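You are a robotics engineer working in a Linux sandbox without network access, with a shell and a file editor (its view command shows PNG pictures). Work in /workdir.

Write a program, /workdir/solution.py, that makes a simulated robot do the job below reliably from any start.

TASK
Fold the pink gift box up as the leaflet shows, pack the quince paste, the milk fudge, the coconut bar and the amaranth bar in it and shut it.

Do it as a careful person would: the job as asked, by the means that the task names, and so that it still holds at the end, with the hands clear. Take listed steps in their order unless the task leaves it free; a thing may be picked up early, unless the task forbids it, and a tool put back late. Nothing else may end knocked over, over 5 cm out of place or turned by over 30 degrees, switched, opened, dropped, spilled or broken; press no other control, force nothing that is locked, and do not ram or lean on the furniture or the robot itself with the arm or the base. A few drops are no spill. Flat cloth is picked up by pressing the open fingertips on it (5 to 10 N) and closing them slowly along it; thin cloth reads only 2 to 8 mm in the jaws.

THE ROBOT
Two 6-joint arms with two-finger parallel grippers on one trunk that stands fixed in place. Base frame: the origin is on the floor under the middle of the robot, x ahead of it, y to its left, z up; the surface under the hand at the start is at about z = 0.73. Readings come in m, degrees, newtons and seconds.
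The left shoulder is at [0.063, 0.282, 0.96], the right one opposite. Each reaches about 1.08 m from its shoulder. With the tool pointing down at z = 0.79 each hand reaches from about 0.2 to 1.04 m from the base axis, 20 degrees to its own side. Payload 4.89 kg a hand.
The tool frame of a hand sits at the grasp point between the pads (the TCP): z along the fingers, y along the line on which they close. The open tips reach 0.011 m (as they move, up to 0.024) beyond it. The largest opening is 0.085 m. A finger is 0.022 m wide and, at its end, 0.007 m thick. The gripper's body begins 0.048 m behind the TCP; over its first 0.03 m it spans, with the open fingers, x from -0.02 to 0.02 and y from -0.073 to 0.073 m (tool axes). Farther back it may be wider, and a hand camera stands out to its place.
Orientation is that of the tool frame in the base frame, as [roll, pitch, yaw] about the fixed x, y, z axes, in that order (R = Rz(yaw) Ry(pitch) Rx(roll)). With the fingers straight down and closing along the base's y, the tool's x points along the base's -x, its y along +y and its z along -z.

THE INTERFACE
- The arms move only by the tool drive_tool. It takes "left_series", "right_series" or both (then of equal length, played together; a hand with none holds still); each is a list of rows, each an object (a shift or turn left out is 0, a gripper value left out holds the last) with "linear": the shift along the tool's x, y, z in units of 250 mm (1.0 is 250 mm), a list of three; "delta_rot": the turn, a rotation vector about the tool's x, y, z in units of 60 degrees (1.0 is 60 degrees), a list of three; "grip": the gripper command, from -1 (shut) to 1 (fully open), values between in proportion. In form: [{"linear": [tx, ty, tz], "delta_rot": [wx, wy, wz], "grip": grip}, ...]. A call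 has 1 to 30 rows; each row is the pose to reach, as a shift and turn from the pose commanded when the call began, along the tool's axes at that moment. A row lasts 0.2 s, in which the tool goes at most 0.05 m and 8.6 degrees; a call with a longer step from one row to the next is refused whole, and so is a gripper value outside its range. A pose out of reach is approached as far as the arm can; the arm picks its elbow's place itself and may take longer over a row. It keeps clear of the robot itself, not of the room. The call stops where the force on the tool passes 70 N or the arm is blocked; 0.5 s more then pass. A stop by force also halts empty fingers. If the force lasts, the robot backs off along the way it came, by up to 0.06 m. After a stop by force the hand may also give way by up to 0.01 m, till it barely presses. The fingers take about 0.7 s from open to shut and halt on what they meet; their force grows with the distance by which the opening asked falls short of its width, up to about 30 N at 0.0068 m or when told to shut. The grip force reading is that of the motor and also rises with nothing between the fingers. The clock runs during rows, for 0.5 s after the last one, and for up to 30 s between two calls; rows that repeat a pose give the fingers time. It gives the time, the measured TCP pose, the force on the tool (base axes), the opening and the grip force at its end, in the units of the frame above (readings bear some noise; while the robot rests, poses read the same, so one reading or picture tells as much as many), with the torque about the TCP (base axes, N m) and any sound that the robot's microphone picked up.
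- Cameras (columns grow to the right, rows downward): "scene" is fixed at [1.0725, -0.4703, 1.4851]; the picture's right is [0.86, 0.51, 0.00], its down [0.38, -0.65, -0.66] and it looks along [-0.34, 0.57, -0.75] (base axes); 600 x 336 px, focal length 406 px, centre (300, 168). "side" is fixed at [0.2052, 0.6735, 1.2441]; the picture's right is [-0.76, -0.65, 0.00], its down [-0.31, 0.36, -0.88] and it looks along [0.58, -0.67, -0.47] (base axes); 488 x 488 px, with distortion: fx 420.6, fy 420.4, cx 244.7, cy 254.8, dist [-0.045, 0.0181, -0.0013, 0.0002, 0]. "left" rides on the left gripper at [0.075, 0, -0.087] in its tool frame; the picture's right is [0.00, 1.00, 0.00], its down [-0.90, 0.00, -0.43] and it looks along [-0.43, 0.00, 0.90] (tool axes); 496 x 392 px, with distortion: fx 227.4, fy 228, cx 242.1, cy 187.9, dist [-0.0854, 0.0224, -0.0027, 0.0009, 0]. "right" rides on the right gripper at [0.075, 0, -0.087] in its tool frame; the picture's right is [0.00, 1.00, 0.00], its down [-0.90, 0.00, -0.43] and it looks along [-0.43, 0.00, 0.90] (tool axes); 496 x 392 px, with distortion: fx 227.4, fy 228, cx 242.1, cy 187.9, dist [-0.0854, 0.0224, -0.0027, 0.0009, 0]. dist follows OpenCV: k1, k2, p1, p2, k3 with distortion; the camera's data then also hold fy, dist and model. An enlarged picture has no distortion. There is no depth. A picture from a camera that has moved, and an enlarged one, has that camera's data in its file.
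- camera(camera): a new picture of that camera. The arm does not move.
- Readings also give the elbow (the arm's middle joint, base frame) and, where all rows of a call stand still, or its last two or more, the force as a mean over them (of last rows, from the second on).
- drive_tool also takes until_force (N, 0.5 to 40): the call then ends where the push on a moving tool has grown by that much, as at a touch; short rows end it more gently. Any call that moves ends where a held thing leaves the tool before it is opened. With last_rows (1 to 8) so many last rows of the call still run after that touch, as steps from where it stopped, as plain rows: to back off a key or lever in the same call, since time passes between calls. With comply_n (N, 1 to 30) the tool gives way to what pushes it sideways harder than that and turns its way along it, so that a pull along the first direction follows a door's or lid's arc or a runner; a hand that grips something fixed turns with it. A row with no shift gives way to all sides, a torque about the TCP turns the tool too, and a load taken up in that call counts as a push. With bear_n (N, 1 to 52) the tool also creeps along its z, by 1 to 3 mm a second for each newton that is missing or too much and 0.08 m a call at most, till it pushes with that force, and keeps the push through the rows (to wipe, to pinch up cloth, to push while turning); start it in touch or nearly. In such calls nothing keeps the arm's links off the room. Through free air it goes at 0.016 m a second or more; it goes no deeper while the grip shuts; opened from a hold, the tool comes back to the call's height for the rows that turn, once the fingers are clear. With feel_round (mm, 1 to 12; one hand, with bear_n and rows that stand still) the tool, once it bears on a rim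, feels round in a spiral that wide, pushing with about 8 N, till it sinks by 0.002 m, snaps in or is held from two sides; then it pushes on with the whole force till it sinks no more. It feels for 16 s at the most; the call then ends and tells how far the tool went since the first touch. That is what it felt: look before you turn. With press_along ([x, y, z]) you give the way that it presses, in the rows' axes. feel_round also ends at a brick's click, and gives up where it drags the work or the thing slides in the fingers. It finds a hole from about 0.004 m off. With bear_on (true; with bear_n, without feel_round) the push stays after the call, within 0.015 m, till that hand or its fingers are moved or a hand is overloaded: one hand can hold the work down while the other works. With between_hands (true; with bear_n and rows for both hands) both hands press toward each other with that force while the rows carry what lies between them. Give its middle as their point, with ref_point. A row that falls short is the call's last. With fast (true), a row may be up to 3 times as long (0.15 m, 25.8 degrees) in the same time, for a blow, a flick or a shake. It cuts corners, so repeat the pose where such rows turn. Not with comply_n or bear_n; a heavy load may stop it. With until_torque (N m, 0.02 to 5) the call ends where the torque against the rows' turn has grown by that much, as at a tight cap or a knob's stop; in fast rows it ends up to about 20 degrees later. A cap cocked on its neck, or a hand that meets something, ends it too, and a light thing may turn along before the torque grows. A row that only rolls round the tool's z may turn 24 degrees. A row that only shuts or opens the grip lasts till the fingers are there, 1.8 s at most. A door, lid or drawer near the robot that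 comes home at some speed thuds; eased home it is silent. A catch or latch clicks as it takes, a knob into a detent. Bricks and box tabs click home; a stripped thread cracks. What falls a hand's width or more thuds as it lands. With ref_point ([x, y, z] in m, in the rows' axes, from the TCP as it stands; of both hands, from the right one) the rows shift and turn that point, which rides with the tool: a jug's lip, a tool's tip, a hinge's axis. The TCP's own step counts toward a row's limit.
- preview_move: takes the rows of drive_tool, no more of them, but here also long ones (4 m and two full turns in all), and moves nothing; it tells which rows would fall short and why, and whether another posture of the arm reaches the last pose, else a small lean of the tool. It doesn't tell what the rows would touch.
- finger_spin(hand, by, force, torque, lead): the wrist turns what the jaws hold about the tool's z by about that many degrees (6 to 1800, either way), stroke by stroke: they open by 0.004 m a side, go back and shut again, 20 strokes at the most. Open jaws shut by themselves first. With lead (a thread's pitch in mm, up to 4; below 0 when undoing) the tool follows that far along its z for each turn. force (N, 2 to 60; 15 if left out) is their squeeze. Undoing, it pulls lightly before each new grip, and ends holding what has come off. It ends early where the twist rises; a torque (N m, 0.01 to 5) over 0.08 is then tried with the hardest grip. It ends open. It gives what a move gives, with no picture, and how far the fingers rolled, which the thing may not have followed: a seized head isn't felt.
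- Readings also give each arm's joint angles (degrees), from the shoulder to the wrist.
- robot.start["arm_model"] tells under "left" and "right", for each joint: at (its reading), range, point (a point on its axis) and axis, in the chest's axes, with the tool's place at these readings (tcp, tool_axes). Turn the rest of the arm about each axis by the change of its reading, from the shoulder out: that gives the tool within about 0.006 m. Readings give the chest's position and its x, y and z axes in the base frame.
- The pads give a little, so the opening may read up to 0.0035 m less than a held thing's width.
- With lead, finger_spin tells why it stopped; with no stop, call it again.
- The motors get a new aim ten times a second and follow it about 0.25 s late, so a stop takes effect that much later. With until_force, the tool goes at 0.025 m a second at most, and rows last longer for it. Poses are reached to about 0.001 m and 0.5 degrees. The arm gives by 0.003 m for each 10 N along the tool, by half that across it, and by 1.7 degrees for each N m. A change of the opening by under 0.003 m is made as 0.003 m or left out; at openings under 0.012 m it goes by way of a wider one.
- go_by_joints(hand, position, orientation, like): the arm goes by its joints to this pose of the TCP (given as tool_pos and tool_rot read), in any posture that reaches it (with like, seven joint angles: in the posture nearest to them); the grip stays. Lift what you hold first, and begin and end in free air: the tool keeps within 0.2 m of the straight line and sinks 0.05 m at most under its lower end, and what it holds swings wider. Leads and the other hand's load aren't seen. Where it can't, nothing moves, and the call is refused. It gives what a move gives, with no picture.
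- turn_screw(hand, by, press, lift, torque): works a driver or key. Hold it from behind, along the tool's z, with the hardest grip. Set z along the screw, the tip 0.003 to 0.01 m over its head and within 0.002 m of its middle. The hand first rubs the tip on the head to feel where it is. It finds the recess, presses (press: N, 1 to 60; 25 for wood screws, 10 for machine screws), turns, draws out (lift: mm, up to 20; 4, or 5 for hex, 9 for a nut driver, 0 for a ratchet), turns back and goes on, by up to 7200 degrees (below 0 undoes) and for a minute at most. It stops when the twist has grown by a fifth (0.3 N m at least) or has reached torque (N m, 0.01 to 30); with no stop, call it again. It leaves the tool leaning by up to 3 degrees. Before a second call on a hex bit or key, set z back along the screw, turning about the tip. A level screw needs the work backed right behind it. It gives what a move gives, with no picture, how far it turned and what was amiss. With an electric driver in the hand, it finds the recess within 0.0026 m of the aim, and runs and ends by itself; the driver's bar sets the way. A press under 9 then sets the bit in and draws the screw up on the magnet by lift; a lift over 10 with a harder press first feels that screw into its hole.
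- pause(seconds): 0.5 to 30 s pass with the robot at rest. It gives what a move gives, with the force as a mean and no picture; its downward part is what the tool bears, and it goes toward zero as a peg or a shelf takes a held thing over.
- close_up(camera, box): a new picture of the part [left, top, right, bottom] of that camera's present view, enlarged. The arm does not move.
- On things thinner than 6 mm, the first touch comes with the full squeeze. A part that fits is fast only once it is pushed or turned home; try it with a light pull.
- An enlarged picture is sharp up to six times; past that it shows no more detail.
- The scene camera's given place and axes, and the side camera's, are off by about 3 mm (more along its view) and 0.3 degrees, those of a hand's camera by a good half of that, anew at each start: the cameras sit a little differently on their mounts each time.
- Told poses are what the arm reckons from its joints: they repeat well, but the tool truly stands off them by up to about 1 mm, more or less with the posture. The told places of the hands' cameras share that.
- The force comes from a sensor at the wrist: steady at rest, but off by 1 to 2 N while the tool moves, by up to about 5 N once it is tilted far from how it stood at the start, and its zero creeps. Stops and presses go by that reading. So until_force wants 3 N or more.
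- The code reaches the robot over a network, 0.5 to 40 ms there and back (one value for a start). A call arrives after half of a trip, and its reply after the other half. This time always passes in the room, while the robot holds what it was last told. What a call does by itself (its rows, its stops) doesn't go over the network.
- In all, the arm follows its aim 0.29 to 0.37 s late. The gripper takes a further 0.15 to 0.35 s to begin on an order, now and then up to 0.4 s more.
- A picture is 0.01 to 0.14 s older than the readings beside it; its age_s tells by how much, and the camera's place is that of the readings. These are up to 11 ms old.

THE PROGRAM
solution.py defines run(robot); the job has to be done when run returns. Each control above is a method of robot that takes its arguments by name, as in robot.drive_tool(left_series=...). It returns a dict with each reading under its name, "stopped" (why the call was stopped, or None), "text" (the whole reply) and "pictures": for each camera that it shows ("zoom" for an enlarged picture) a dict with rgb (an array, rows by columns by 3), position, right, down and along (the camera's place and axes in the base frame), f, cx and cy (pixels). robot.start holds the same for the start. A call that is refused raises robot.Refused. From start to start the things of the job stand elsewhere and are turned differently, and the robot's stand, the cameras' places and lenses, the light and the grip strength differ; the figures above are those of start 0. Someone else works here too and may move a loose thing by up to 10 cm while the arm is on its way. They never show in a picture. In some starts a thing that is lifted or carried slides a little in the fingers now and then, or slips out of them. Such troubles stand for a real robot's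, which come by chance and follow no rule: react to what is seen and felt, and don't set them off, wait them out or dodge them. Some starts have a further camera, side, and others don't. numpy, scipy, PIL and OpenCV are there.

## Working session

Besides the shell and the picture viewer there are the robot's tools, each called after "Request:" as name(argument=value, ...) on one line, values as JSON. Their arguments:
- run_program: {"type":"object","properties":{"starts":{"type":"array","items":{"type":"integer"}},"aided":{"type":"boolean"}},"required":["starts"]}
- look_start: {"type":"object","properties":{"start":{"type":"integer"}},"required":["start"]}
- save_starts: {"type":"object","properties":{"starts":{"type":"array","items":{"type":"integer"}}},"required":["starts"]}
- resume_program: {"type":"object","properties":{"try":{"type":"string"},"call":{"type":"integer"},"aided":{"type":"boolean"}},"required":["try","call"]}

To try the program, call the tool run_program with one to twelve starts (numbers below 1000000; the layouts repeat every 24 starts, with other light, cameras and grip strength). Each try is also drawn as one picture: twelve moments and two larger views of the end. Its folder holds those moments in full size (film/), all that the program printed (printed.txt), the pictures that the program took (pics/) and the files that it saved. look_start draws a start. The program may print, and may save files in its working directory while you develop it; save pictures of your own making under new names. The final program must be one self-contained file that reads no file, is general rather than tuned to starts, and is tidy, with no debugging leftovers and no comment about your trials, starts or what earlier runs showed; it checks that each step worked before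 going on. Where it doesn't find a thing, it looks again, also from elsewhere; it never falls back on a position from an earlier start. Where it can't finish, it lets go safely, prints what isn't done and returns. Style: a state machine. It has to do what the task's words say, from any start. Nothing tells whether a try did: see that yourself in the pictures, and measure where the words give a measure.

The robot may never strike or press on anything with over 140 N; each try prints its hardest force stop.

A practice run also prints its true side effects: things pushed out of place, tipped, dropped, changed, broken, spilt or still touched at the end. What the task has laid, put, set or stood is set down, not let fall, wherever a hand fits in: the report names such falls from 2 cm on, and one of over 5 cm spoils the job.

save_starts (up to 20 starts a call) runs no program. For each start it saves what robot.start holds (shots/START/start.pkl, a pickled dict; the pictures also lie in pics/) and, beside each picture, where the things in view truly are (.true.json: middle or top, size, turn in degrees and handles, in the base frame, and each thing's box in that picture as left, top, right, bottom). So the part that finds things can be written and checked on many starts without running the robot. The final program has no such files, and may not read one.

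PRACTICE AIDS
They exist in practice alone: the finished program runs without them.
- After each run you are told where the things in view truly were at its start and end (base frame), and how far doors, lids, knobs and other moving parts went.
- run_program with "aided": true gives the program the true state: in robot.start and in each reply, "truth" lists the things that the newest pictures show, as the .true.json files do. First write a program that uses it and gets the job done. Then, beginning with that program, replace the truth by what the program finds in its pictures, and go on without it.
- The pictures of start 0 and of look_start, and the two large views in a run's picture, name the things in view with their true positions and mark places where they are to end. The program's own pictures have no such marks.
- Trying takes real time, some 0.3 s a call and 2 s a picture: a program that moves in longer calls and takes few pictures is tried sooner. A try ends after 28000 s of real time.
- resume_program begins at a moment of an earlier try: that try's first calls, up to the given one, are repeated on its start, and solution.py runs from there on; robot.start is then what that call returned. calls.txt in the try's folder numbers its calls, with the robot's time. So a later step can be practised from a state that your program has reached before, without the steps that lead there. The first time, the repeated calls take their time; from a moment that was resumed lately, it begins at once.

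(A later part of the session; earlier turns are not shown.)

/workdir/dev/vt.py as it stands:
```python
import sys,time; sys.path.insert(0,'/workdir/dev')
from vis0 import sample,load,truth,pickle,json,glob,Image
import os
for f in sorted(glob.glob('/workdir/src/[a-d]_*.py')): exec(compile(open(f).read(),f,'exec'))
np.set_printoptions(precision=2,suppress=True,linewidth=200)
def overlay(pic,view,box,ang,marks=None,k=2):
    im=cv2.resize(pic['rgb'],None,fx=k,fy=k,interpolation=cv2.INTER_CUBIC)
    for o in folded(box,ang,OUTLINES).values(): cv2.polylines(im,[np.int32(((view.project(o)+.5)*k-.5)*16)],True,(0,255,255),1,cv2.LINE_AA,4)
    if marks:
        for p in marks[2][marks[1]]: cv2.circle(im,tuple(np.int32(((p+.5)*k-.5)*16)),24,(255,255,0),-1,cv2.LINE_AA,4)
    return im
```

```bash
cd /workdir && cat src/g_job.py
```

```text
class State(Enum):
    SURVEY = auto()
    PARK = auto()
    DRAG = auto()
    BACK_WALL = auto()
    FRONT_WALL = auto()
    EARS = auto()
    SIDE_WALLS = auto()
    SLIDE = auto()
    PACK = auto()
    WINGS = auto()
    FLAP = auto()
    LID = auto()
    RECOVER = auto()
    GIVE_UP = auto()
    END = auto()


# How often a state may be entered: 4 times, unless it is listed here.
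MOST_VISITS = {State.SURVEY: 45, State.PARK: 14, State.DRAG: 16, State.EARS: 6, State.SIDE_WALLS: 6, State.PACK: 12,
               State.WINGS: 6, State.RECOVER: 14}
# The leaflet's steps in their order, each with the least angles of the hinges that show it done.
STEPS = {State.BACK_WALL: {"back wall": 70},
         State.FRONT_WALL: {"front wall": 75},
         State.EARS: {f"{hand} {end} ear": 78 for hand in HANDS for end in ("front", "back")},
         State.SIDE_WALLS: {f"{hand} inner wall": 90 for hand in HANDS},
         State.PACK: {},
         State.WINGS: {f"{hand} wing": 70 for hand in HANDS},
         State.FLAP: {"flap": 40},
         State.LID: {"lid": 85}}
# The ways a side wall may stand (outer wall, top, inner wall): flat, sprung back, wrapped loosely, locked.
WALL_SHAPES = FLAT, _, _, LOOSE, LOCKED = (0, 0, 0), (30, 50, 0), (52, 50, 55), (89, 88, 89), (90, 90, 90)
VANTAGES = ((0.68, 0.2, 1.2), (0.62, 0.32, 1.17), (0.74, 0.16, 1.14))
LOOK_FROM = ((190, 10, 180), (33, 0, -90))
STAND_BY = ((290, 0, 170), UPRIGHT, OPENING)


class Job:
    """One method for each state: it does its step, measures the result and names the next state."""

    def __init__(self, robot):
        self.arms = Arms(robot)
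        self.eyes = Eyes(self.arms)
        self.grid = Grid(*AREA, 0.002)
        self.box = BoxFrame((0.75, 0, TABLE_HEIGHT), 0)
        self.table = self.site = None
        self.angles = {}
        self.sweets, self.packed = {}, {}
        self.holds = {}
        self.load = None
        self.visits = Counter()
        self.misses = 0

    def work(self, state=State.SURVEY):
        while state is not State.END:
            self.visits[state] += 1
            if self.visits[state] > MOST_VISITS.get(state, 4):
                state = State.GIVE_UP
            try:
                state = getattr(self, state.name.lower())()
            except (Setback, self.arms.robot.Refused) as setback:
                print(f"{state.name}: {setback}")
                state = State.END if state is State.GIVE_UP else State.RECOVER

    # What is done, and what comes next

    def undone(self, step, hand=""):
        if step is State.PACK:
            return [name for name in TINTS if name not in self.packed]
        return [hinge for hinge, least in STEPS[step].items() if hinge.startswith(hand) and self.angles.get(hinge, 0) < least]

    def side_to_do(self, step, first):
        return next(box for box in (self.frame(first), self.frame(-first)) if self.undone(step, box.worker))

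    def next_step(self):
        if not self.holds and self.misplaced():
            return State.PARK
        if self.off_site() > 1:
            return State.SLIDE if not self.undone(State.FRONT_WALL) else State.DRAG
        return next((step for step in STEPS if self.undone(step)), State.END)

    def packing_pose(self):
        return BoxFrame(self.site.to_base((0, INLAND_Y - OVERHANG_Y, 0)), self.site.yaw)

    def goal(self):
        """Where the box belongs: over the table's edge until its walls are up, then wholly on the table."""
        return self.site.facing(1) if self.undone(State.SIDE_WALLS) else self.packing_pose()

    def off_site(self):
        """How far the box is from there, in units of what is tolerable."""
        x, y, _ = self.goal().from_base(self.box.origin)
        slack = 1 if not self.angles else 2 if self.undone(State.SIDE_WALLS) else 5
        return max(abs(x) / 8, abs(y) / 3, abs(wrapped(self.box.yaw - self.site.yaw)) / 1.2) / slack

    def frame(self, way=1):
        return self.box.facing(way * self.site.side)

    # Looking

    def views_from_above(self):
        x, y, z = VANTAGES[self.misses % len(VANTAGES)]
        self.arms.fly({hand: [(np.array([x, way * y, z]), attitude(0, 0, 180), OPENING)] for hand, way in zip(HANDS, (1, -1))})
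        views = []
        for hand, way in zip(HANDS, (1, -1)):
            corners = [(x, way * side, TABLE_HEIGHT) for x, side in ((0.47, 0.55), (0.47, -0.1), (1.12, 0.6), (1.12, -0.1))]
            views += self.eyes.look(np.array(corners), hand)
        return views

    def find_box(self, views):
        yaws = self.site.yaw + np.arange(-60, 61, 4) if self.angles else range(-180, 180, 4)
        box = search_box(views, self.box, self.angles, yaws)
        if self.angles:
            box = search_box(views, box, self.angles, box.yaw + np.arange(-20, 21, 4))
        box, _, agreement = fit_box(views, box, self.angles)
        if agreement > 0.3:
            self.box = box
        return agreement > 0.3

    def inspect_blank(self, views):
        """Looks at the blank closely from two sides with each hand, which also shows how the cameras sit."""
        x, y, _ = self.box.to_base(BLANK_MIDDLE)
        for ahead, camera in ((0.03, 180), (0.0, 90)):
            self.arms.fly({hand: [(np.array([min(x + ahead, 0.76), y + way * 0.12, TABLE_HEIGHT + 0.19]),
                                   attitude(0, 0, way * camera), OPENING)] for hand, way in zip(HANDS, (1, -1))})
            views = views + self.eyes.look(box_points(self.box, {}), *HANDS)
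        self.box = fit_box(views, self.box, {}, mounts=self.eyes.mounts)[0]

    def inspect_box(self):
        """Measures the pose of the standing box from both sides."""
        self.arms.fly({box.worker: [box.tips(*LOOK_FROM)] for box in (self.frame(), self.frame(-1))})
        views = self.eyes.look(box_points(self.box, self.angles), *HANDS)
        box, _, agreement = fit_box(views, self.box, self.angles)
        if agreement < 0.35:
            raise Setback("the box is not where it was")
        self.box = box

    def verify(self, views):
        if not in_place(views, self.box, self.angles):
            raise Setback("the box has been moved")

    def examine(self, box, settings):
        """The working hand looks at the box and notes which of these settings its hinges have."""
        self.arms.fly({box.worker: [box.tips(*LOOK_FROM)]})
        views = self.eyes.look(box_points(self.box, *({**self.angles, **setting} for setting in settings)), box.worker)
        self.angles.update(likeliest(views, self.box, self.angles, settings))
        self.verify(views)
        return views[0]

    def find_sweets(self, views):
        names = self.undone(State.PACK)
        allowed = self.table.open_ground()
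        if self.angles:
            allowed &= ~grown(self.grid.paint([footprint(self.box, -86, 86, -54, 54)]), 6)
        self.sweets = named(search_sweets(views, self.grid, range(0, 180, 15), len(names), allowed), names)
        missing = [name for name in names if name not in self.sweets]
        if missing and not self.undone(State.SIDE_WALLS):
            self.find_in_box(missing[0])
        return len(self.sweets) + len(self.packed) == len(TINTS)

    def find_in_box(self, name):
        """Looks into the box for a sweet besides those that are known to be there."""
        box = self.frame()
        self.stand_by()
        grid = Grid(box.origin - 0.12, box.origin + 0.12, 0.0015)
        free = grid.paint([footprint(box, -64, 64, -37, 37)]) & ~grid.paint(sweet.outline() for sweet in self.packed.values())
        self.arms.fly({box.worker: [box.tips(point, (0, 0, -90), OPENING) for point in ((120, -20, 170), (0, 15, 240))]})
        views = self.eyes.look(footprint(box, -90, 90, -60, 60), box.worker)
        for sweet in search_sweets(views, grid, range(0, 180, 6), 1, free, box.origin):
            self.packed[name] = sweet

    # Holding the box

    def hold(self, box, take, release):
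        """This frame's holding hand takes the box over from its working hand."""
        if box.holder not in self.holds:
            self.holds[box.holder] = release, box
            take(self.arms, box)
        self.let_go(box.worker)

    def let_go(self, hand):
        if hand in self.holds:
            release, box = self.holds.pop(hand)
            release(self.arms, box)

    def stand_by(self, *hands):
        self.arms.fly({box.worker: [box.tips(*STAND_BY)] for box in (self.site, self.site.mirror()) if box.worker in (hands or HANDS)})

    def free_hands(self):
        if self.load:
            put_back(self.arms, *self.load)
        self.load = None
        for hand in sorted(HANDS, key=lambda hand: hand in self.holds):
            self.arms.settle(hand)
            self.let_go(hand)
            self.arms.withdraw(hand)

    # Making room for the work

    def box_side(self, thing):
        """1 for a thing to the right of the box's site, -1 for one to its left."""
        return 1 if self.site.facing(1).from_base(thing.origin)[0] > 0 else -1

    def nearest_hand(self, sweet):
        return self.site.facing(self.box_side(sweet)).worker

    def busy_ground(self):
        outlines = [footprint(self.site, *zone) for zone in HAND_ZONES]
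        if not self.angles:
            outlines += swept_outlines(drag_plan(self.box, self.site))
        return self.grid.gauge(self.grid.paint(outlines))

    def neighbours(self, name):
        return self.grid.gauge(self.grid.paint(sweet.outline() for other, sweet in self.sweets.items() if other != name))

    def other_things(self):
        return self.grid.gauge(self.table.behind_edge & ~self.table.bare)

    def box_ground(self, box):
        """The ground under the standing box and its spread wings."""
        return self.grid.gauge(self.grid.paint([footprint(box, -90, 90, -56, 56), footprint(box, -122, 122, 48, 60)]))

    def standing_ground(self):
        return self.box_ground(self.box) if self.angles else self.grid.gauge(self.grid.paint([]))

    def reaches(self, grip):
        return self.arms.stretch(grip.hand, grip.at(100)) < ARM_REACH

    def packing_grip(self, name, tilt):
        """The best grip by a sweet's ends that leads on to the box; None if it cannot be taken so where it lies."""
        sweet, neighbours, things = self.sweets[name], self.neighbours(name), self.other_things()
        box = self.box_ground(self.packing_pose() if self.undone(State.SIDE_WALLS) else self.box)
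        grips = [grip for grip in grips_on(sweet, [self.nearest_hand(sweet)], [tilt], [SWEET_LENGTH])
                 if self.reaches(grip) and neighbours(grip.fingers()) > 3 and box(grip.sweep()) > 8
                 and abs(self.site.from_base(sweet.origin)[0]) > 160]
        return max(grips, key=lambda grip: min(things(grip.sweep()), 15) - abs(grip.yaw + 90) / 20, default=None)

    def misplaced(self):
        """The sweets that lie in the work's way or cannot be taken well."""
        busy, folding = self.busy_ground(), self.undone(State.SIDE_WALLS)
        return [name for name, sweet in self.sweets.items()
                if folding and busy(sweet.outline()) < 8 or not all(self.packing_grip(name, tilt) for tilt in PACKING_TILTS)]

    def parking_grip(self, name):
        sweet, neighbours, box, things = self.sweets[name], self.neighbours(name), self.standing_ground(), self.other_things()
        grips = list(filter(self.reaches, grips_on(sweet, HANDS, (6, 18, 30))))
        if not grips:
            raise Setback(f"the {name} is out of reach")
        return max(grips, key=lambda grip: 4 * min(neighbours(grip.fingers()), 8) + 8 * min(box(grip.body()), 6)
                   + min(things(grip.body()), 10) / 2 - grip.tilt / 6 + 20 * (grip.hand == self.nearest_hand(sweet)))

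    def parking_place(self, name, grip):
        """The grip's pose at the roomiest place that is out of the work's way and easy to reach."""
        busy, neighbours, box, things = self.busy_ground(), self.neighbours(name), self.standing_ground(), self.other_things()
        brink, side = self.grid.gauge(~self.table.bare), self.box_side(grip)
        spots = np.dstack([self.grid.x, self.grid.y, np.full_like(self.grid.x, TABLE_HEIGHT)])[::3, ::3][self.table.bare[::3, ::3]]
        spots = spots[self.site.facing(side).from_base(spots)[:, 0] > 0]
        choices = []
        for yaw in (yaw for yaw in (-175, -90, -5) if abs(yaw - grip.yaw) < 135):
            goal = grip.moved((0, 0, 0), yaw)
            sweet = Sweet((0, 0, 0), yaw + 90 * (grip.span < SWEET_LENGTH))
            again = max(grips_on(sweet, [grip.hand], [6], [SWEET_LENGTH]), key=lambda again: side * again.yaw)
            outline, fingers, body = (spots[:, None] + points[::2] for points in (
                sweet.outline(), np.vstack([goal.fingers(), again.fingers()]), np.vstack([goal.body(), again.body()])))
            poses = [goal.at(100)] + [again.leaning(tilt).at(100) for tilt in PACKING_TILTS]
            stretch = np.max([self.arms.stretch(grip.hand, (spots + position, axes)) for position, axes, _ in poses], 0)
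            room = np.min([busy(outline) - 14, brink(outline) - 6, neighbours(fingers) - 8, neighbours(outline) - 26,
                           (ARM_REACH - 0.015 - stretch) * 1000], 0)
            passage = np.min([box((spots - grip.origin)[:, None] * share
                                  + grip.moved(grip.origin, grip.yaw + (yaw - grip.yaw) * share).body()[::2])
                              for share in np.linspace(0.125, 1, 8)], 0)
            score = (np.minimum(room, 12) * 4 + np.minimum(passage, 6) * 6 + np.minimum(things(body), 20) / 2
                     - np.linalg.norm(spots - grip.origin, axis=1) * 40 - abs(again.yaw + 90) / 30)
            choices.append((score.max(), room[score.argmax()], yaw, tuple(spots[score.argmax()])))
        _, room, yaw, spot = max(choices)
        if room < 0:
            raise Setback(f"there is no room to set the {name} aside")
        return grip.moved(spot, yaw)

    def sight_sweet(self, name, grip, heights):
        """Looks at a sweet from one height after another, as glare may hide it, and aims the grip anew."""
        sweet = self.sweets[name]
        for height in heights:
            self.arms.fly({grip.hand: [grip.open_at(height)]})
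            found = confirm_sweet(*self.eyes.look(footprint(sweet, -55, 55, -45, 45), grip.hand), sweet)
            if found:
                self.sweets[name] = found
                return grip.moved(found.origin, grip.yaw + found.yaw - sweet.yaw)
        raise Setback(f"the {name} is not where it was")

    def pick_up(self, name, grip):
        """Closes in on a sweet, looking on the way, and takes it. Returns the grip as made."""
        self.arms.fly({grip.hand: [grip.open_at(130)]})
        for heights in ((100, 140), (40, 70, 100)):
            grip = self.sight_sweet(name, grip, heights)
        self.arms.fly({grip.hand: [grip.open_at(30)]})
        if not close_on_sweet(self.arms, grip, name):
            self.arms.move({grip.hand: [grip.open_at(0)] * 2})
            raise Setback(f"the fingers missed the {name}")
        return grip

    def free_slot(self, hand):
        """The side and row for the next sweet, and the height of what it will lie on."""
        own = 1 if hand == "right" else -1
        packed = self.grid.gauge(self.grid.paint(sweet.outline() for sweet in self.packed.values()))
        for side, row in ((own, BACK_ROW), (own, FRONT_ROW), (-own, BACK_ROW), (-own, FRONT_ROW)):
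            if packed(footprint(self.box.facing(side), SLOT_X - 33, SLOT_X + 33, row - 14, row + 14)) > 0:
                return side, row, CARD
        return own, BACK_ROW, CARD + SWEET_HEIGHT

    # The states

    def survey(self):
        """Finds the box and the sweets from above."""
        views = self.views_from_above()
        found = self.find_box(views)
        if found:
            if not self.angles and (self.site is None or self.off_site() < 2):
                self.inspect_blank(views)
            if self.site is None:
                self.table = Table(views, self.grid, self.box)
            found = self.find_sweets(views)
        if not found:
            self.misses += 1
            return State.SURVEY if self.misses < 9 else State.GIVE_UP
        self.table.bare |= grown(self.grid.paint(sweet.outline() for sweet in self.sweets.values()), 9) & self.table.behind_edge
        self.site = self.site or choose_site(self.table)
        if self.angles:
            self.stand_by()
            self.inspect_box()
        return self.next_step()

    def park(self):
        """Sets aside a sweet that lies in the way."""
        name = max(self.misplaced(), key=lambda name: min(self.neighbours(name)(self.parking_grip(name).fingers()), 8))
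        grip = self.parking_grip(name)
        goal = self.parking_place(name, grip)
        self.stand_by()
        grip = self.pick_up(name, grip)
        way = [grip.at(28), goal.at(28)]
        self.load = grip, way
        carry(self.arms, grip.hand, way[:1])
        carry(self.arms, grip.hand, way[1:])
        set_down(self.arms, goal)
        self.load = None
        return State.SURVEY

    def drag(self):
        """Drags the blank to the table's edge."""
        first, last = drag_plan(self.box, self.site)[:2]
        holds = drag_holds(self.arms, self.table, first, last, flat=not self.angles)
        hover(self.arms, holds, 70)
        hover(self.arms, holds, 25)
        self.verify(self.eyes.look(box_points(self.box, self.angles), *HANDS))
        drag_blank(self.arms, holds, first, last)
        return State.SURVEY

    def back_wall(self):
        box = self.frame()
        if self.angles.get("back wall", 0) < 30:
            self.let_go(box.holder)
            self.stand_by()
            approach_blank(self.arms, box)
            self.verify(self.eyes.look(box_points(self.box, self.angles), *HANDS))
            self.holds[box.holder] = release_base, box
            lift_lid(self.arms, box)
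        else:
            self.hold(box, press_base, release_base)
            go_behind_lid(self.arms, box, self.angles["back wall"], self.angles["lid"], -8)
        set_back_wall(self.arms, box)
        self.examine(box, [{"back wall": wall, "lid": lid} for wall in range(0, 96, 4) for lid in (0, -16)])
        if self.angles["back wall"] < 30:
            self.angles.clear()
            raise Setback("the finger missed the lid")
        self.arms.lift_off(box.holder)
        del self.holds[box.holder]
        return self.next_step()

    def front_wall(self):
        box = self.frame()
        self.hold(box, press_base, release_base)
        set_front_wall(self.arms, box)
        self.examine(box, [{"front wall": angle} for angle in range(90, -1, -5)])
        return self.next_step()

    def ears(self):
        box = self.side_to_do(State.EARS, -1)
        self.hold(box, pinch_front_wall, release_front_wall)
        self.arms.fly({box.worker: [box.tips(*LOOK_FROM)]})
        ears = self.undone(State.EARS, box.worker)
        for ear in ears:
            (set_front_ear if "front" in ear else set_back_ear)(self.arms, box)
        view = self.examine(box, [{"back wall": wall} for wall in range(72, 93, 4)])
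        self.angles.update({ear: edge_angle(view, self.box, self.angles, ear) for ear in ears})
        return self.next_step()

    def side_walls(self):
        box = self.side_to_do(State.SIDE_WALLS, 1)
        hinges = [f"{box.worker} {part}" for part in ("outer wall", "wall top", "inner wall")]
        self.hold(box, pinch_front_wall, release_front_wall)
        if (self.angles["lid"] < -8 or self.angles["back wall"] < 82) and self.visits[State.SIDE_WALLS] <= 2:
            nudge_upright(self.arms, box, 18)
            self.examine(box, [{"back wall": wall, "lid": lid} for wall in range(72, 93, 3) for lid in (-16, -8, 0)])
            return State.SIDE_WALLS
        self.arms.fly({box.worker: [box.tips(*LOOK_FROM)]})
        clicks = self.arms.clicks
        (wrap_side_wall if self.angles.get(hinges[0], 0) < 45 else straddle_side_wall)(self.arms, box)
        if squeeze_side_wall(self.arms, box) < 9:
            for y in (WALL_Y, 22, -28):
                if self.arms.clicks < clicks + 2:
                    press_side_wall(self.arms, box, y)
        shapes = [shape for shape in WALL_SHAPES if shape != (LOOSE if self.arms.clicks > clicks else LOCKED)]
        self.examine(box, [dict(zip(hinges, shape)) for shape in shapes])
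        return self.next_step()

    def slide(self):
        """Brings the standing box to where it belongs."""
        box = self.frame(-1 if self.site.worker in self.holds else 1)
        self.hold(box, pinch_front_wall, release_front_wall)
        self.box = self.goal()
        box = self.box.facing(box.side)
        self.holds[box.holder] = release_front_wall, box
        slide_box(self.arms, box)
        self.let_go(box.holder)
        self.inspect_box()
        return self.next_step()

    def pack(self):
        name = self.undone(State.PACK)[0]
        hand = self.nearest_hand(self.sweets[name])
        side, row, floor = self.free_slot(hand)
        box, own = self.box.facing(side), self.box.facing(1 if hand == "right" else -1)
        self.arms.fly({hand: [own.tips(*STAND_BY)], own.holder: [own.mirror().tips(*LOOK_FROM)]})
        grip = self.pick_up(name, self.packing_grip(name, PACKING_TILTS[row < 0]))
        over, down = way_to_box(grip, box, row), way_into_box(grip, box, row, floor)
        self.load = grip, over + down
        carry(self.arms, hand, over[:3])
        self.verify(self.eyes.glance(box_points(self.box, self.angles), own.holder))
        carry(self.arms, hand, over[3:])
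        self.verify(self.eyes.glance(box_points(self.box, self.angles), own.holder))
        carry(self.arms, hand, down, stride=17)
        self.load = None
        release_in_box(self.arms, grip, box, row)
        slot = Sweet(box.to_base((SLOT_X, row, 0)), box.yaw)
        found = confirm_sweet(*self.eyes.look(footprint(box, -85, 85, -55, 55), hand), slot)
        self.stand_by(hand)
        if not found:
            return State.SURVEY
        self.packed[name] = Sweet(found.origin, found.yaw)
        del self.sweets[name]
        if not self.sweets:
            self.inspect_box()
        return self.next_step()

    def wings(self):
        box = self.side_to_do(State.WINGS, -1)
        wing = f"{box.worker} wing"
        self.let_go(box.worker)
        self.hold(box, pinch_flap, release_flap)
        set_wing(self.arms, box)
        self.angles[wing] = edge_angle(self.examine(box, [{wing: 0}, {wing: 84}]), self.box, self.angles, wing)
        return self.next_step()

    def flap(self):
        box = self.frame()
        self.let_go(box.worker)
        self.hold(box, pinch_flap, release_flap)
        self.holds[box.worker] = leave_back, box.mirror()
        back_box(self.arms, box.mirror())
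        set_flap(self.arms, box)
        del self.holds[box.holder]
        self.examine(box.mirror(), [{"flap": flap, "lid": lid} for flap in range(0, 81, 4) for lid in (0, 6)])
        return self.next_step()

    def lid(self):
        box = self.frame(-1)
        self.hold(box, back_box, leave_back)
        tuck_flap(self.arms, box, self.angles["lid"], self.angles["flap"])
        self.let_go(box.holder)
        press_lid(self.arms, box)
        self.examine(box, [{"lid": 90, "flap": 90}] + [{"lid": lid, "flap": 52} for lid in range(0, 75, 4)]
                     + [{"lid": lid, "flap": 96} for lid in range(70, 85, 4)])
        return self.next_step()

    def recover(self):
        self.free_hands()
        return State.SURVEY

    def give_up(self):
        print("Not done:", ", ".join(part for step in STEPS for part in self.undone(step)))
        self.free_hands()
        return State.END


def run(robot):
    Job(robot).work()
```

```bash
cd /workdir && cat src/c_vision.py src/b_card.py
```

```text
DARK = 3.5
AREA = ((0.44, -0.6), (1.12, 0.6))


class View:
    """An enlarged picture from a hand's camera. Its channels: redness, yellowness and brightness, all logarithmic."""

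    def __init__(self, hand, picture, mount=np.zeros(6)):
        self.hand, self.mount = hand, mount
        self.position = np.array(picture["position"], float)
        self.axes = np.column_stack([picture["right"], picture["down"], picture["along"]]).astype(float)
        self.focal, self.centre = picture["f"], np.array([picture["cx"], picture["cy"]]) - 0.5
        red, green, blue = cv2.split(np.log(cv2.GaussianBlur(np.float32(picture["rgb"]), (0, 0), 0.7) + 10))
        self.colour = cv2.merge([red - green, (red + green) / 2 - blue, (red + green + blue) / 3])

    def project(self, points, mount=None):
        """Pixels of base-frame points. `mount` corrects the camera's place (mm) and aim (degrees)."""
        mount = self.mount if mount is None else mount
        seen = (points - self.position) @ self.axes - mount[:3] / 1000
        seen = seen + np.cross(seen, np.radians(mount[3:]))
        return self.centre + self.focal * seen[..., :2] / np.maximum(seen[..., 2:], 1e-3)

    def read(self, pixels):
        """The colours at an array (rows, columns, 2) of pixels; NaN outside the picture."""
        return cv2.remap(self.colour, np.float32(np.clip(pixels, -9, 9999)), None, cv2.INTER_LINEAR,
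                         borderValue=(math.nan,) * 3)


class Eyes:
    """Takes pictures with the hands' cameras, enlarged round what matters."""

    def __init__(self, arms):
        self.arms = arms
        self.mounts = {hand: np.zeros(6) for hand in HANDS}
        self.whole = {hand: (View(hand, arms.robot.camera(camera=hand)["pictures"][hand]), *arms.pose(hand)) for hand in HANDS}

    def look(self, points, *hands):
        """Views from hands that have only just stopped."""
        self.arms.wait(0.5)
        return self.glance(points, *hands)

    def glance(self, points, *hands):
        views = []
        for hand in hands:
            whole, first, first_axes = self.whole[hand]
            position, axes = self.arms.pose(hand)
            pixels = whole.project(first + (points - position) @ axes @ first_axes.T)
            frame = np.clip([pixels.min(0) - 12, pixels.max(0) + 12], 0, whole.colour.shape[1::-1])
            if np.any(frame[1] - frame[0] < 24):
                raise Setback(f"the {hand} camera does not show what it should")
            reply = self.arms.robot.close_up(camera=hand, box=np.int32(frame).ravel().tolist())
            views.append(View(hand, reply["pictures"]["zoom"], self.mounts[hand]))
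        return views


class Grid:
    """A level raster in the base frame: rows along x, columns along y."""

    def __init__(self, low, high, step):
        self.low, self.step = np.array(low[:2], float), step
        self.x, self.y = np.meshgrid(np.arange(low[0], high[0], step), np.arange(low[1], high[1], step), indexing="ij")

    def photo(self, view, height):
        return view.read(view.project(np.dstack([self.x, self.y, np.full_like(self.x, height)])))

    def place(self, cell):
        return self.low + np.asarray(cell) * self.step

    def paint(self, outlines):
        """The cells inside any of these base-frame polygons."""
        mask = np.zeros(self.x.shape, np.uint8)
        for outline in outlines:
            cells = (np.asarray(outline)[:, :2] - self.low) / self.step
            cv2.fillPoly(mask, [np.int32(np.round(cells[:, ::-1] * 16))], 1, shift=4)
        return mask > 0

    def gauge(self, mask):
        """A function that tells how near (mm) a set of base-frame points comes to these cells."""
        distance = np.minimum(cv2.distanceTransform(np.uint8(~mask), cv2.DIST_L2, 5), 999) * self.step * 1000

        def nearest(points):
            cells = np.clip(np.int32(np.round((points[..., :2] - self.low) / self.step)), 0, np.array(mask.shape) - 1)
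            return distance[cells[..., 0], cells[..., 1]].min(-1)

        return nearest


def blend(photos):
    """The mean of the photos that show each cell; NaN where none does."""
    photos = np.array(photos)
    count = np.isfinite(photos).sum(0)
    return np.where(count > 0, np.nansum(photos, 0) / np.maximum(count, 1), np.nan).astype(np.float32)


def grown(mask, cells):
    return cv2.distanceTransform(np.uint8(~mask), cv2.DIST_L2, 5) <= cells


def filtered(image, kernel):
    """The mean of an image over a mask centred on each cell."""
    return cv2.filter2D(image, -1, np.float32(kernel / kernel.sum()))


def silhouette(view, box, angles):
    """The panels' outlines as the camera sees them against the table."""
    return [view.position + (outline - view.position) * ((view.position[2] - box.origin[2])
                                                         / np.maximum(view.position[2] - outline[:, 2:], 0.02))
            for outline in folded(box, angles, OUTLINES).values()]


def search_box(views, guess, angles, yaws):
    """The box's rough pose: where its shape is redder than its surroundings by most."""
    grid = Grid(*AREA, 0.004)
    photos = np.array([grid.photo(view, TABLE_HEIGHT) for view in views])
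    redness = np.clip(photos[..., 0] - np.maximum(photos[..., 1] - 0.3, 0), -0.1, 0.25)
    redness = np.float32(np.nan_to_num(redness) / np.maximum(np.isfinite(redness).sum(0), 1))
    stamp = Grid(guess.origin - 70 * grid.step, guess.origin + 70.5 * grid.step, grid.step)
    best = (-math.inf, None)
    for yaw in yaws:
        shapes = [stamp.paint(silhouette(view, BoxFrame(guess.origin, yaw), angles)) for view in views]
        contrast = sum(filtered(red, shape) - filtered(red, grown(shape, 6) & ~shape) for red, shape in zip(redness, shapes))
        cell = np.unravel_index(contrast.argmax(), contrast.shape)
        if contrast[cell] > best[0]:
            best = contrast[cell], BoxFrame((*grid.place(cell), TABLE_HEIGHT), yaw)
    return best[1]


def coverage(view, box, angles):
    """The pixels in which the camera would see card."""
    covered = np.zeros(view.colour.shape[:2], np.uint8)
    for outline in folded(box, angles, OUTLINES).values():
        cv2.fillPoly(covered, [np.int32(np.clip(view.project(outline), -4000, 4000) * 16)], 1, shift=4)
    return covered


def card_votes(view, box, angles):
    """For each pixel: 1 if it has the card's tint, -1 if it has another, 0 if it is too dark to tell."""
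    redness, yellowness, brightness = cv2.split(view.colour)
    sample = (coverage(view, box, angles) > 0) & (brightness > DARK) & (redness > 0.1)
    pink = np.median(view.colour[sample], 0) if sample.any() else (1.0, 0.0)
    return np.where((redness > 0.6 * pink[0]) & (yellowness < pink[1] + 0.17), 1, -1) * (brightness > DARK)


def likeliest(views, box, angles, settings):
    """The setting of some hinges under which the box's shape covers the pink in the views best."""
    votes = [card_votes(view, box, angles) for view in views]
    return max(settings, key=lambda setting: sum(np.sum(vote * coverage(view, box, {**angles, **setting}))
                                                 for view, vote in zip(views, votes)))


def in_place(views, box, angles):
    """Whether the box's shape covers the pink better where the box is thought to be than a little beside that."""
    votes = [card_votes(view, box, angles) for view in views]
    margins = []
    for shift in ((16, 0, 0), (-16, 0, 0), (0, 16, 0), (0, -16, 0)):
        beside = BoxFrame(box.to_base(shift), box.yaw)
        changes = [np.int8(coverage(view, box, angles)) - np.int8(coverage(view, beside, angles)) for view in views]
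        margins.append(sum(np.sum(vote * change) for vote, change in zip(votes, changes))
                       / max(1, sum(map(np.count_nonzero, changes))))
    return np.mean(margins) > 0.25 and min(margins) > -0.25


def edge_angle(view, box, angles, name):
    """Ears and wings stand against other card, so their angle is found from the contrast across their upper edge."""
    points, outward = EDGES[name]
    upper = points[(outward[:, 1] * np.sign(points[:, 1]) > 0.6) & (abs(points[:, 0] - PANELS[name][1][0]) > 8)]

    def contrast(angle):
        pixels = view.project(folded(box, {**angles, name: angle}, {name: upper})[name])
        normal = unit(pixels[-1] - pixels[0])[::-1] * (1, -1)
        profile = view.read(pixels[:, None] + np.arange(-4, 5)[:, None] * normal)[..., 2]
        return np.median(np.nan_to_num(np.ptp(profile, axis=1)))

    return max(range(-24, 125, 3), key=contrast)


def outline_marks(view, box, angles, reach):
    """Looks up to `reach` mm across the model's silhouette for the step from pink card to something else.

    Returns which edge points are on the silhouette, which of them were found, their pixels and normals."""
    points, beside = (np.vstack(list(folded(box, angles, {name: edge[0] + out * edge[1] for name, edge in EDGES.items()})
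                                     .values())) for out in (0, 1))
    along = np.vstack(list(folded(box, angles, {name: edge[0] + np.cross(edge[1], UP) for name, edge in EDGES.items()})
                           .values()))
    pixels = view.project(points)
    tangents = view.project(along) - pixels
    tangents /= np.linalg.norm(tangents, axis=1, keepdims=True) + 1e-9
    normals = tangents[:, ::-1] * (1, -1)
    normals *= np.sign(np.sum(normals * (view.project(beside) - pixels), 1, keepdims=True))
    scale = view.focal / np.linalg.norm(points - view.position, axis=1)[:, None, None] / 1000

    def across(offsets, shift=0.0):
        return np.float32(pixels[:, None] + scale * (offsets[:, None] * normals[:, None] + shift * tangents[:, None]))

    cover = cv2.remap(coverage(view, box, angles), across(np.array([-4.0, 2.5, 5.0])), None, cv2.INTER_NEAREST, borderValue=2)
    on_outline = (cover == (1, 0, 0)).all(1)
    offsets = np.arange(-reach - 3, reach + 3.1, 0.5)
    profile = np.mean([view.read(across(offsets, shift)) for shift in (-1.5, 0, 1.5)], 0)
    smooth = cv2.blur(profile, (5, 1))
    drop = np.nan_to_num(smooth[:, :-6, 0] - smooth[:, 6:, 0])
    drop[~(smooth[:, 6:, 2] > DARK) | ~(smooth[:, :-6, 0] > 0.1) | ~(smooth[:, :-6, 1] < 0.45)] = 0
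    peak = drop.argmax(1)
    weights = np.maximum(drop - drop.max(1, keepdims=True) * 0.6, 0) * (abs(np.arange(drop.shape[1]) - peak[:, None]) < 7)
    found = on_outline & (drop.max(1) > 0.1)
    distance = weights @ offsets[3:-3] / (weights.sum(1) + 1e-9)
    return on_outline, found, pixels + scale[:, 0] * distance[:, None] * normals, normals / scale[:, 0]


def fit_box(views, box, angles, hinges=(), mounts=None, reaches=(14, 7, 4, 3)):
    """Fits the box's pose, the hinges named and, if given, the cameras' mounts to the silhouette in the views.

    Returns the pose, all angles and the share of the silhouette that agrees with them."""
    parts = {name: edge[0] for name, edge in EDGES.items()}
    hands = list(mounts or ())
    start = np.r_[0, 0, 0, [angles[name] for name in hinges], np.zeros(6 * len(hands))]
    spread = np.r_[30, 30, 10, [10] * len(hinges), [1.5, 1.5, 2, 0.2, 0.2, 0.2] * len(hands)]

    def model(values):
        pose = BoxFrame(box.origin + (values[0] / 1000, values[1] / 1000, 0), box.yaw + values[2])
        return pose, {**angles, **dict(zip(hinges, values[3:]))}, dict(zip(hands, values[3 + len(hinges):].reshape(-1, 6)))

    def misses(values, marks):
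        pose, bent, moved = model(values)
        points = np.vstack(list(folded(pose, bent, parts).values()))
        return np.concatenate([np.sum((view.project(points[found], moved.get(view.hand)) - pixels[found]) * normals[found], 1)
                               for view, (_, found, pixels, normals) in zip(views, marks)])

    values = start.copy()
    for reach in reaches:
        marks = [outline_marks(view, *model(values)[:2], reach) for view in views]
        for _ in range(4):
            miss = misses(values, marks)
            slopes = np.array([misses(values + step, marks) - miss for step in np.eye(len(values)) * 0.01]) * 100
            weighted = slopes * 0.3 / (1 + (miss * 4 / reach) ** 2)
            values -= np.linalg.solve(weighted @ slopes.T + np.diag(spread ** -2.0),
                                      weighted @ miss + (values - start) / spread ** 2)
    pose, bent, moved = model(values)
    for hand in hands:
        mounts[hand][:] = moved[hand]
    return pose, bent, np.sum(abs(misses(values, marks)) < 1.8) / max(40, sum(mark[0].sum() for mark in marks))


def box_points(box, *settings):
    """The corners of all panels under each of these settings of the hinges."""
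    return np.vstack([outline for angles in settings for outline in folded(box, angles, OUTLINES).values()])


# The blank, in the box's frame. Each panel: the panel it hangs on, a point of its hinge, the way it
# points from there when flat, and its outline. All hinges read 0 degrees when flat and 90 when shut.
CARD = 1.6
HALF_WIDTH, HALF_DEPTH, WALL, LID, FLAP = 83.4, 53.4, 52.4, 104.5, 46.4
RIM = CARD / 2 + WALL


def rectangle(x0, x1, y0, y1):
    return [(x0, y0), (x1, y0), (x1, y1), (x0, y1)]


def arc(x, y, radius, first, last):
    return [(x + radius * cos(angle), y + radius * sin(angle)) for angle in np.linspace(first, last, 7)]


def mirrored(outline, x=1, y=1):
    return [(x * point[0], y * point[1]) for point in outline]


def blank_panels():
    panels = {
        "base": (None, (0, 0), (0, 1), rectangle(-85.85, 85.85, -53.4, 53.4)),
        "front wall": ("base", (0, -53.4), (0, -1),
                       [(-83.4, -53.4), (-83.4, -105.7), *arc(0, -105.7, 11, 180, 0), (83.4, -105.7), (83.4, -53.4)]),
        "back wall": ("base", (0, 53.4), (0, 1), rectangle(-83.4, 83.4, 53.4, 105.8)),
        "lid": ("back wall", (0, 105.8), (0, 1), rectangle(-77.8, 77.8, 105.8, 210.3)),
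        "flap": ("lid", (0, 210.3), (0, 1),
                 [(73.6, 210.3), *arc(49.6, 232.7, 24, 0, 90), *arc(-49.6, 232.7, 24, 90, 180), (-73.6, 210.3)])}
    ear = [(83.4, 55.5), (129, 56), (132.7, 59.7), (132.7, 88), (108, 102), (83.4, 104)]
    inner = [(142.65, 51.3), (192.8, 48.2), (192.8, 37.5), (194.6, 37.5), (194.6, 18.5), (192.8, 18.5)]
    wing = [(77.8, 107.8), (85, 108.8), (92, 112.7), (99.5, 119), (107, 128.5), (114, 140), (121.5, 152),
            (121.5, 189.5), (77.8, 205.5)]
    for side, hand in ((-1, "left"), (1, "right")):
        for name, parent, hinge, outline in (
                ("front ear", "front wall", 83.4, mirrored(ear, y=-1)), ("back ear", "back wall", 83.4, ear),
                ("outer wall", "base", 85.85, rectangle(85.85, 137.8, -54.3, 54.3)),
                ("wall top", hand + " outer wall", 137.8, rectangle(137.8, 142.65, -51.5, 51.5)),
                ("inner wall", hand + " wall top", 142.65, inner + mirrored(inner[::-1], y=-1)),
                ("wing", "lid", 77.8, wing)):
            panels[f"{hand} {name}"] = (parent, (side * hinge, 0), (side, 0), mirrored(outline, x=side))
    return panels


def edge_points(outline, spacing=5.0):
    """Points along an outline, and the way out of it at each."""
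    corners = np.array([(x, y, 0.0) for x, y in outline])
    following = np.roll(corners, -1, 0)
    sense = np.sign(np.cross(corners, following)[:, 2].sum())
    points, outward = [], []
    for first, last in zip(corners, following):
        count = round(np.linalg.norm(last - first) / spacing)
        points += [first + (last - first) * (step + 0.5) / count for step in range(count)]
        outward += [sense * unit(np.cross(last - first, UP))] * count
    return np.array(points), np.array(outward)


PANELS = blank_panels()
OUTLINES = {name: np.array([(x, y, 0.0) for x, y in panel[3]]) for name, panel in PANELS.items()}
EDGES = {name: edge_points(panel[3]) for name, panel in PANELS.items()}


def folded(box, angles, parts):
    """Where points given on the flat panels are in the base frame, with the hinges at these angles."""
    places = {None: (np.eye(3), UP * CARD / 2)}
    for name, (parent, hinge, outward, _) in PANELS.items():
        rotation, shift = places[parent]
        fold, pivot = turn((outward[1], -outward[0], 0), angles.get(name, 0.0)), np.array([*hinge, 0.0])
        places[name] = rotation @ fold, shift + rotation @ (pivot - fold @ pivot)
    return {name: box.facing(1).to_base(points @ places[name][0].T + places[name][1]) for name, points in parts.items()}
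```

```bash
cd /workdir && cat dev/x60.py dev/wrap.py dev/b.sh dev/lg.sh dev/ev.py
```

```text
def experiment(job,spy):
    a=job.arms; job.survey(); job.stand_by(); rng=np.random.default_rng(1)
    def rows(h,steps,**k):
        r=spy.r.drive_tool(**{h+'_series':a._rows(h,steps)},**k); a.reading=r
        if r['stopped']: a.settle(h)
        else: a.aim[h]=steps[-1][:2]
        return '*' if r['stopped'] else ''
    ST='DECKLMNO'
    for name in ('quince paste','milk fudge','amaranth bar'):
        for attempt in range(2):
            s=job.sweets[name]; nb=job.neighbours(name); span=58.
            G=[g for g in grips_on(s,HANDS,(6,18,30),[span]) if job.reaches(g) and nb(g.fingers())>2]
            if not G: break
            g=max(G,key=lambda g:20*(g.hand==job.nearest_hand(s))-g.tilt/6); h=g.hand
            a.fly({h:[g.open_at(130)]})
            try:
                for heights in ((100,140),(40,70,100)): g=job.sight_sweet(name,g,heights)
            except Setback: print(name,'moved'); job.survey(); job.stand_by(); continue
            a.fly({h:[g.open_at(30)]}); a.fly({h:[g.open_at(0)]},stride=16)
            q=name[0]=='q'; size=58.; k=0.4 if q else 1.15; D=7 if q else 3.6
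            o={st:[] for st in ST}; sg=1
            for n in range(4):
                for st in ST:
                    gj=g.moved(g.to_base((rng.uniform(-.7,.7),0,0)),g.yaw+rng.uniform(-1,1))
                    if st=='M': gj=g.moved(g.to_base((3.5*(-1)**n,0,0)),g.yaw)
                    if st=='N': gj=g.moved(g.origin,g.yaw+8*(-1)**n)
                    d={'C':D*.38,'E':D*.5,'L':D*1.35}.get(st,D); w=size-d
                    rows(h,[(*a.aim[h],span+20)])
                    pre={'C':w+3.2,'K':85,'M':size+11,'N':size+11}.get(st,size+5); z={'E':9,'O':6}.get(st,0)
                    rows(h,[gj.at(z,max(pre,70))]*2+([gj.at(z,pre)]*2 if pre<70 else []))
                    if st=='E': e=rows(h,[gj.at(4.5,w-3.2),gj.at(0,w-3.2),gj.at(3,w)]+[gj.at(0,w)]*7)
                    else: e=rows(h,[(*a.aim[h],w)]*7)
                    f0=a.squeeze(h); a.wait(0.5); f=a.squeeze(h)
                    o[st].append(f'{f:.1f}{e}'+('^' if f0>f+3 else ''))
                    if st in 'DKLM' and not e and abs(f-k*d)>0.3*k*d: size=min(58,size-np.clip((k*d-f)/k*0.7,-1,3))
                    if st in 'MN': rows(h,[g.at(0,size+3)]); rows(h,[g.at(0,size+3)]); 
            print(name[:3],g.tilt,'size',size,*[f'{st}: '+' '.join(o[st]) for st in o])
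            rows(h,[(*a.aim[h],span+20)]); a.move({h:[g.open_at(0)]*2}); a.fly({h:[g.open_at(130)]}); job.stand_by()
            break


# ---------------------------------------------------------------- development only
import json, pickle, base64, zlib, traceback, time as _time
np.set_printoptions(suppress=True,linewidth=250,precision=2)
LOG=[]; REC=[]
def print(*a):
    LOG.append(' '.join(('%.2f'%x if isinstance(x,(float,np.floating)) else str(x)) for x in a).replace('np.float64','').replace('np.float32',''))
    open('log.txt','w').write('\n'.join(LOG)+'\n')
def tangles(tr):
    o=[]
    for t in tr:
        if t['name']=='pink gift box': o.insert(0,f"box {t['centre'][0]*1000:.0f},{t['centre'][1]*1000:.0f},{t['yaw']:.0f}"+(f" t{t['tilt']}" if t['tilt'] else ''))
        elif 'now' in t and t['name'].startswith('pink') and abs(t['now'])>0.9: o.append(''.join(w[0] for w in t['name'][14:].split())+'=%.0f'%t['now'])
    return ' '.join(sorted(o))
class Spy:
    def __init__(s,r,start): s.Refused=r.Refused; s.r=r; s.start=start; s.n=0; s.T={}; s.t=0; s.truth=[]; s.pic=0
    def __getattr__(s,name):
        def call(**k):
            s.n+=1; r=getattr(s.r,name)(**k); s.t=r.get('time',s.t)
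            if r.get('pictures'):
                s.truth=r.get('truth',[]); s.pic=s.n
                for t in s.truth: s.T[t['name']]=t
            extra=[l for l in r['text'].split('\n') if l.strip() and not l.startswith(('left_','right_','chest','time','stopped','stops so')) and 'joints allow' not in l] if name=='drive_tool' else []
            if r.get('stopped') or extra:
                fr=[f.name for f in traceback.extract_stack() if f.name not in('move','fly','grip','call','run','work','<module>','wrapper') and f.filename==traceback.extract_stack()[-1].filename]
                print(f'   ! {s.n}','/'.join(fr[-2:]),(r.get('stopped') or '').replace('; the commanded pose is now the measured one','').replace('stopped in ',''),*extra,*([f"{h[0]}:z{r[h+'_tool_pos'][2]:.3f} w{r[h+'_gripper_width']*1000:.1f} F{r[h+'_grip_force']}" for h in HANDS if h+'_series' in k] if r.get('stopped') else []))
            return r
        return call
def pose_of(b): return None if b is None else ([float(v) for v in b.origin],float(b.yaw),int(b.side))
def dump(job):
    d={}
    for k,v in job.__dict__.items():
        if k in('arms','eyes','grid') or callable(v): continue
        if k=='load': v=None
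        if isinstance(v,BoxFrame): v=('BF',pose_of(v))
        elif isinstance(v,Table): v=('TB',{a:b for a,b in v.__dict__.items() if a!='grid'})
        elif k=='sweets': v=('SW',{n:(w.origin,w.yaw,w.score,w.tint) for n,w in v.items()})
        elif isinstance(v,State): v=('ST',v.name)
        elif k=='packed': v=('SW',{n:(w.origin,w.yaw,w.score,w.tint) for n,w in v.items()})
        elif k=='holds': v=('HO',{h:(f.__name__,pose_of(b)) for h,(f,b) in v.items()})
        elif k=='visits': v=('VI',{a.name:b for a,b in v.items()})
        d[k]=v
    d['_mounts']=job.eyes.mounts; d['_aim']=job.arms.aim
    return d
def restore(job,d):
    for h in HANDS: job.eyes.mounts[h][:]=d['_mounts'][h]
    job.arms.aim=d['_aim']
    for k,v in d.items():
        if k[0]=='_': continue
        if isinstance(v,tuple) and v and isinstance(v[0],str):
            if v[0]=='BF': v=BoxFrame(*v[1])
            elif v[0]=='TB': t=Table.__new__(Table); t.__dict__.update(v[1]); t.grid=job.grid; v=t
            elif v[0]=='SW': v={n:Sweet(*w) for n,w in v[1].items()}
            elif v[0]=='HO': v={h:(globals()[f],BoxFrame(*b)) for h,(f,b) in v[1].items()}
            elif v[0]=='VI': v=Counter({State[a]:b for a,b in v[1].items()})
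        setattr(job,k,v)
def run(robot):
    start=dict(robot.start); R=globals().get('RESUME'); state=State.SURVEY
    if R: R=pickle.loads(zlib.decompress(base64.b64decode(R))); start['arm_model']=R['_model']
    spy=Spy(robot,start); spy.n=R['_n'] if R else 0
    job=Job(spy)
    if R: restore(job,R); state=State[R['_state']]
    glance=job.eyes.glance
    def logged_look(points,*hands):
        views=[]
        for h in hands:
            views+=glance(points,h)
            REC.append(dict(n=spy.n,hand=h,by=['/'.join(f.name for f in traceback.extract_stack()[-6:-1]),''],truth=spy.truth,box=pose_of(job.box),angles=dict(job.angles),mount=job.eyes.mounts[h].tolist(),
              sweets={n:pose_of(w) for n,w in job.sweets.items()},packed={n:pose_of(w) for n,w in job.packed.items()},arms={g:[np.array(v).tolist() for v in job.arms.pose(g)]+[job.arms.width(g)] for g in HANDS},position=views[-1].position.tolist()))
        json.dump(REC,open('looks.json','w'),default=float)
        return views
    job.eyes.glance=logged_look
    pick=job.pick_up
    def logged_pick(name,grip):
        g=None
        try: g=pick(name,grip); return g
        finally:
            t=spy.T.get(name); print(f'   pick {spy.n}',name[:3],grip.hand[0],int(grip.span),grip.tilt,f'w={job.arms.width(grip.hand):.1f} F={job.arms.squeeze(grip.hand)}',t and (t['centre'],t['yaw']),g and t and g.from_base(t['centre'])[:2].round())
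    job.pick_up=logged_pick
    hold=job.hold
    def logged_hold(box,take,release):
        new=box.holder not in job.holds
        hold(box,take,release)
        if new and 'pinch' in take.__name__: print(f'   {take.__name__} w={job.arms.width(box.holder):.1f} F={job.arms.squeeze(box.holder)}')
    job.hold=logged_hold
    STOP=globals().get('STOP_AT')
    for st in State:
        if st.name.lower() not in vars(Job): continue
        def wrapper(st=st,f=getattr(job,st.name.lower())):
            if st.name==STOP: raise KeyboardInterrupt
            d=dump(job); d.update(_n=spy.n,_state=st.name,_model=start['arm_model']); open(f'state_{spy.n}.b64','wb').write(base64.b64encode(zlib.compress(pickle.dumps(d))))
            n0,A0,P0=spy.n,dict(job.angles),set(job.packed); r=None
            try: r=f(); return r
            finally:
                t=spy.T.get('pink gift box'); e=t and job.box.from_base(t['centre'])
                ch={k:v for k,v in job.angles.items() if A0.get(k)!=v}
                def ta(k):
                    t=[t for t in spy.truth if t['name'][14:].replace('lid wing','wing').replace('tuck flap','flap')==k]; return '%.0f'%t[0]['now'] if t else '?'
                o=[f'#{n0} {st.name} {spy.t:.0f}s {job.box.origin[0]*1000:.0f},{job.box.origin[1]*1000:.0f},{job.box.yaw:.1f}',(f"e({e[0]:.0f},{e[1]:.0f},{wrapped(t['yaw']-job.box.yaw):.0f})" if t else '')]
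                o+=[''.join(w[0] for w in k.split())+f'={v:.0f}/{ta(k)}' for k,v in ch.items()]
                if st is State.SURVEY and job.site and n0<3: o+=['site',(job.site.origin[:2]*1000).round(),job.site.side,' '.join(f"{n[:3]}{w.score:.2f}"+(f"e{np.linalg.norm(w.origin[:2]-spy.T[n]['centre'][:2])*1000:.0f}" if n in spy.T else '') for n,w in job.sweets.items())]
                for n in set(job.packed)-P0: w=job.packed[n]; o+=[n[:3],job.box.from_base(w.origin)[:2].round(),round(wrapped(w.yaw-job.box.yaw,180)),n in spy.T and (job.box.from_base(spy.T[n]['centre']).round(),spy.T[n]['tilt'])]
                print(*o)
        setattr(job,st.name.lower(),wrapper)
    try: experiment(job,spy) if 'experiment' in globals() else job.work(state)
    except KeyboardInterrupt: print('stopped on purpose')
    except Exception: print(traceback.format_exc()[-600:])
    print(f'[{spy.t:.0f}s #{spy.n}] end')
#!/bin/bash
# b.sh [STOP_AT] [state file] [experiment]
cd /workdir; cat src/[a-g]_*.py dev/wrap.py $3 > solution.py
[ -n "$1" ] && [ "$1" != - ] && echo "STOP_AT='$1'" >> solution.py
[ -n "$2" ] && [ "$2" != - ] && echo "RESUME='$(cat $2)'" >> solution.py
python3 -m py_compile solution.py && echo built; date
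#!/bin/bash
# lg.sh RUN : only the unusual lines of each log
for d in /workdir/runs/$1_start*; do echo "== ${d##*_}: $(grep -c PARK $d/log.txt) parks, $(grep -c '^#.* DRAG' $d/log.txt) drags, $(tail -1 $d/log.txt)"; 
python3 - $d/log.txt <<'P'
import sys,re
for l in open(sys.argv[1]):
    l=l.rstrip()
    if l.startswith('[') or re.search(r'heard: click, click$',l) or ('wrap_side_wall' in l and 'left the tool' in l): continue
    if l.startswith('   pinch'):
        if not 1.5<float(re.search(r'w=([-\d.]+)',l)[1])<2.5: print(l)
        continue
    if l.startswith('   pick'):
        m=re.search(r'F=([-\d.]+)',l); e=re.findall(r'\[ ?([-\d.]+) +([-\d.]+)\]$',l)
        if 'None' in l or not e or max(abs(float(x)) for x in e[0])>4 or not 2.5<float(m[1])<(14 if ' coc ' in l else 7.5): print(l[:150])
        continue
    if l.startswith('#'):
        m=re.search(r'e\((-?\d+),(-?\d+),(-?\d+)\)',l); odd=m and max(abs(int(x)) for x in m.groups())>3
        for a,b in re.findall(r'=(-?\d+)/(-?\d+)',l): odd=odd or abs(int(a)-int(b))>13
        m=re.search(r' (qui|mil|coc|ama) \[ ?([-\d.]+) +([-\d.]+)\] (-?\d+)',l)
        if m: odd=odd or abs(abs(float(m[2]))-35)>4 or min(abs(float(m[3])-24.5),abs(float(m[3])+16.5))>4 or abs(int(m[4]))>6
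        if odd or 'RECOVER' in l or 'GIVE' in l: print(l[:170])
        continue
    print(l[:190])
P
done
exec(open('/workdir/dev/vt.py').read())
def short(n): return ''.join(w[0] for w in n.split())
def tname(n): return n[14:].replace('lid wing','wing').replace('tuck flap','flap')
def records(run,by=None):
    R=json.load(open(f'{run}/looks.json')); Z=sorted(glob.glob(f'{run}/pics/*_zoom.json'),key=lambda f:int(os.path.basename(f).split('_')[0])); Z=[(f,json.load(open(f))['position']) for f in Z]
    k=len(Z)-1; out=[]
    for r in R[::-1]:
        while k>=0 and np.abs(np.array(Z[k][1])-r['position']).max()>1e-6: k-=1
        if k<0: break
        r['file']=Z[k][0][:-5]; k-=1; out.insert(0,r)
    ang={}; box=None
    for r in out:
        r['seen']=set()
        for t in r['truth']:
            if t['name']=='pink gift box': box=BoxFrame((*t['centre'][:2],.73),t['yaw'])
            elif t['name'].startswith('pink') and 'now' in t: ang[tname(t['name'])]=t['now']; r['seen'].add(tname(t['name']))
        r['tbox']=box; r['tang']=dict(ang)
    out=[r for r in out if by is None or by in r['by'][0] or by in r['by'][1]]
    for r in out:
        r['pic']=load(r['file']); r['view']=View(r['hand'],r['pic'],np.array(r['mount'])); r['b']=r['box'] and BoxFrame(*r['box'])
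    return out
def sheet(ims,cols=3,scale=1):
    h=max(i.shape[0] for i in ims); w=max(i.shape[1] for i in ims); W=np.zeros((h*((len(ims)+cols-1)//cols),w*cols,3),np.uint8)
    for k,i in enumerate(ims): W[k//cols*h:k//cols*h+i.shape[0],k%cols*w:k%cols*w+i.shape[1]]=i
    Image.fromarray(cv2.resize(W,None,fx=scale,fy=scale,interpolation=cv2.INTER_AREA)).save('/workdir/tmp/a.png')
```

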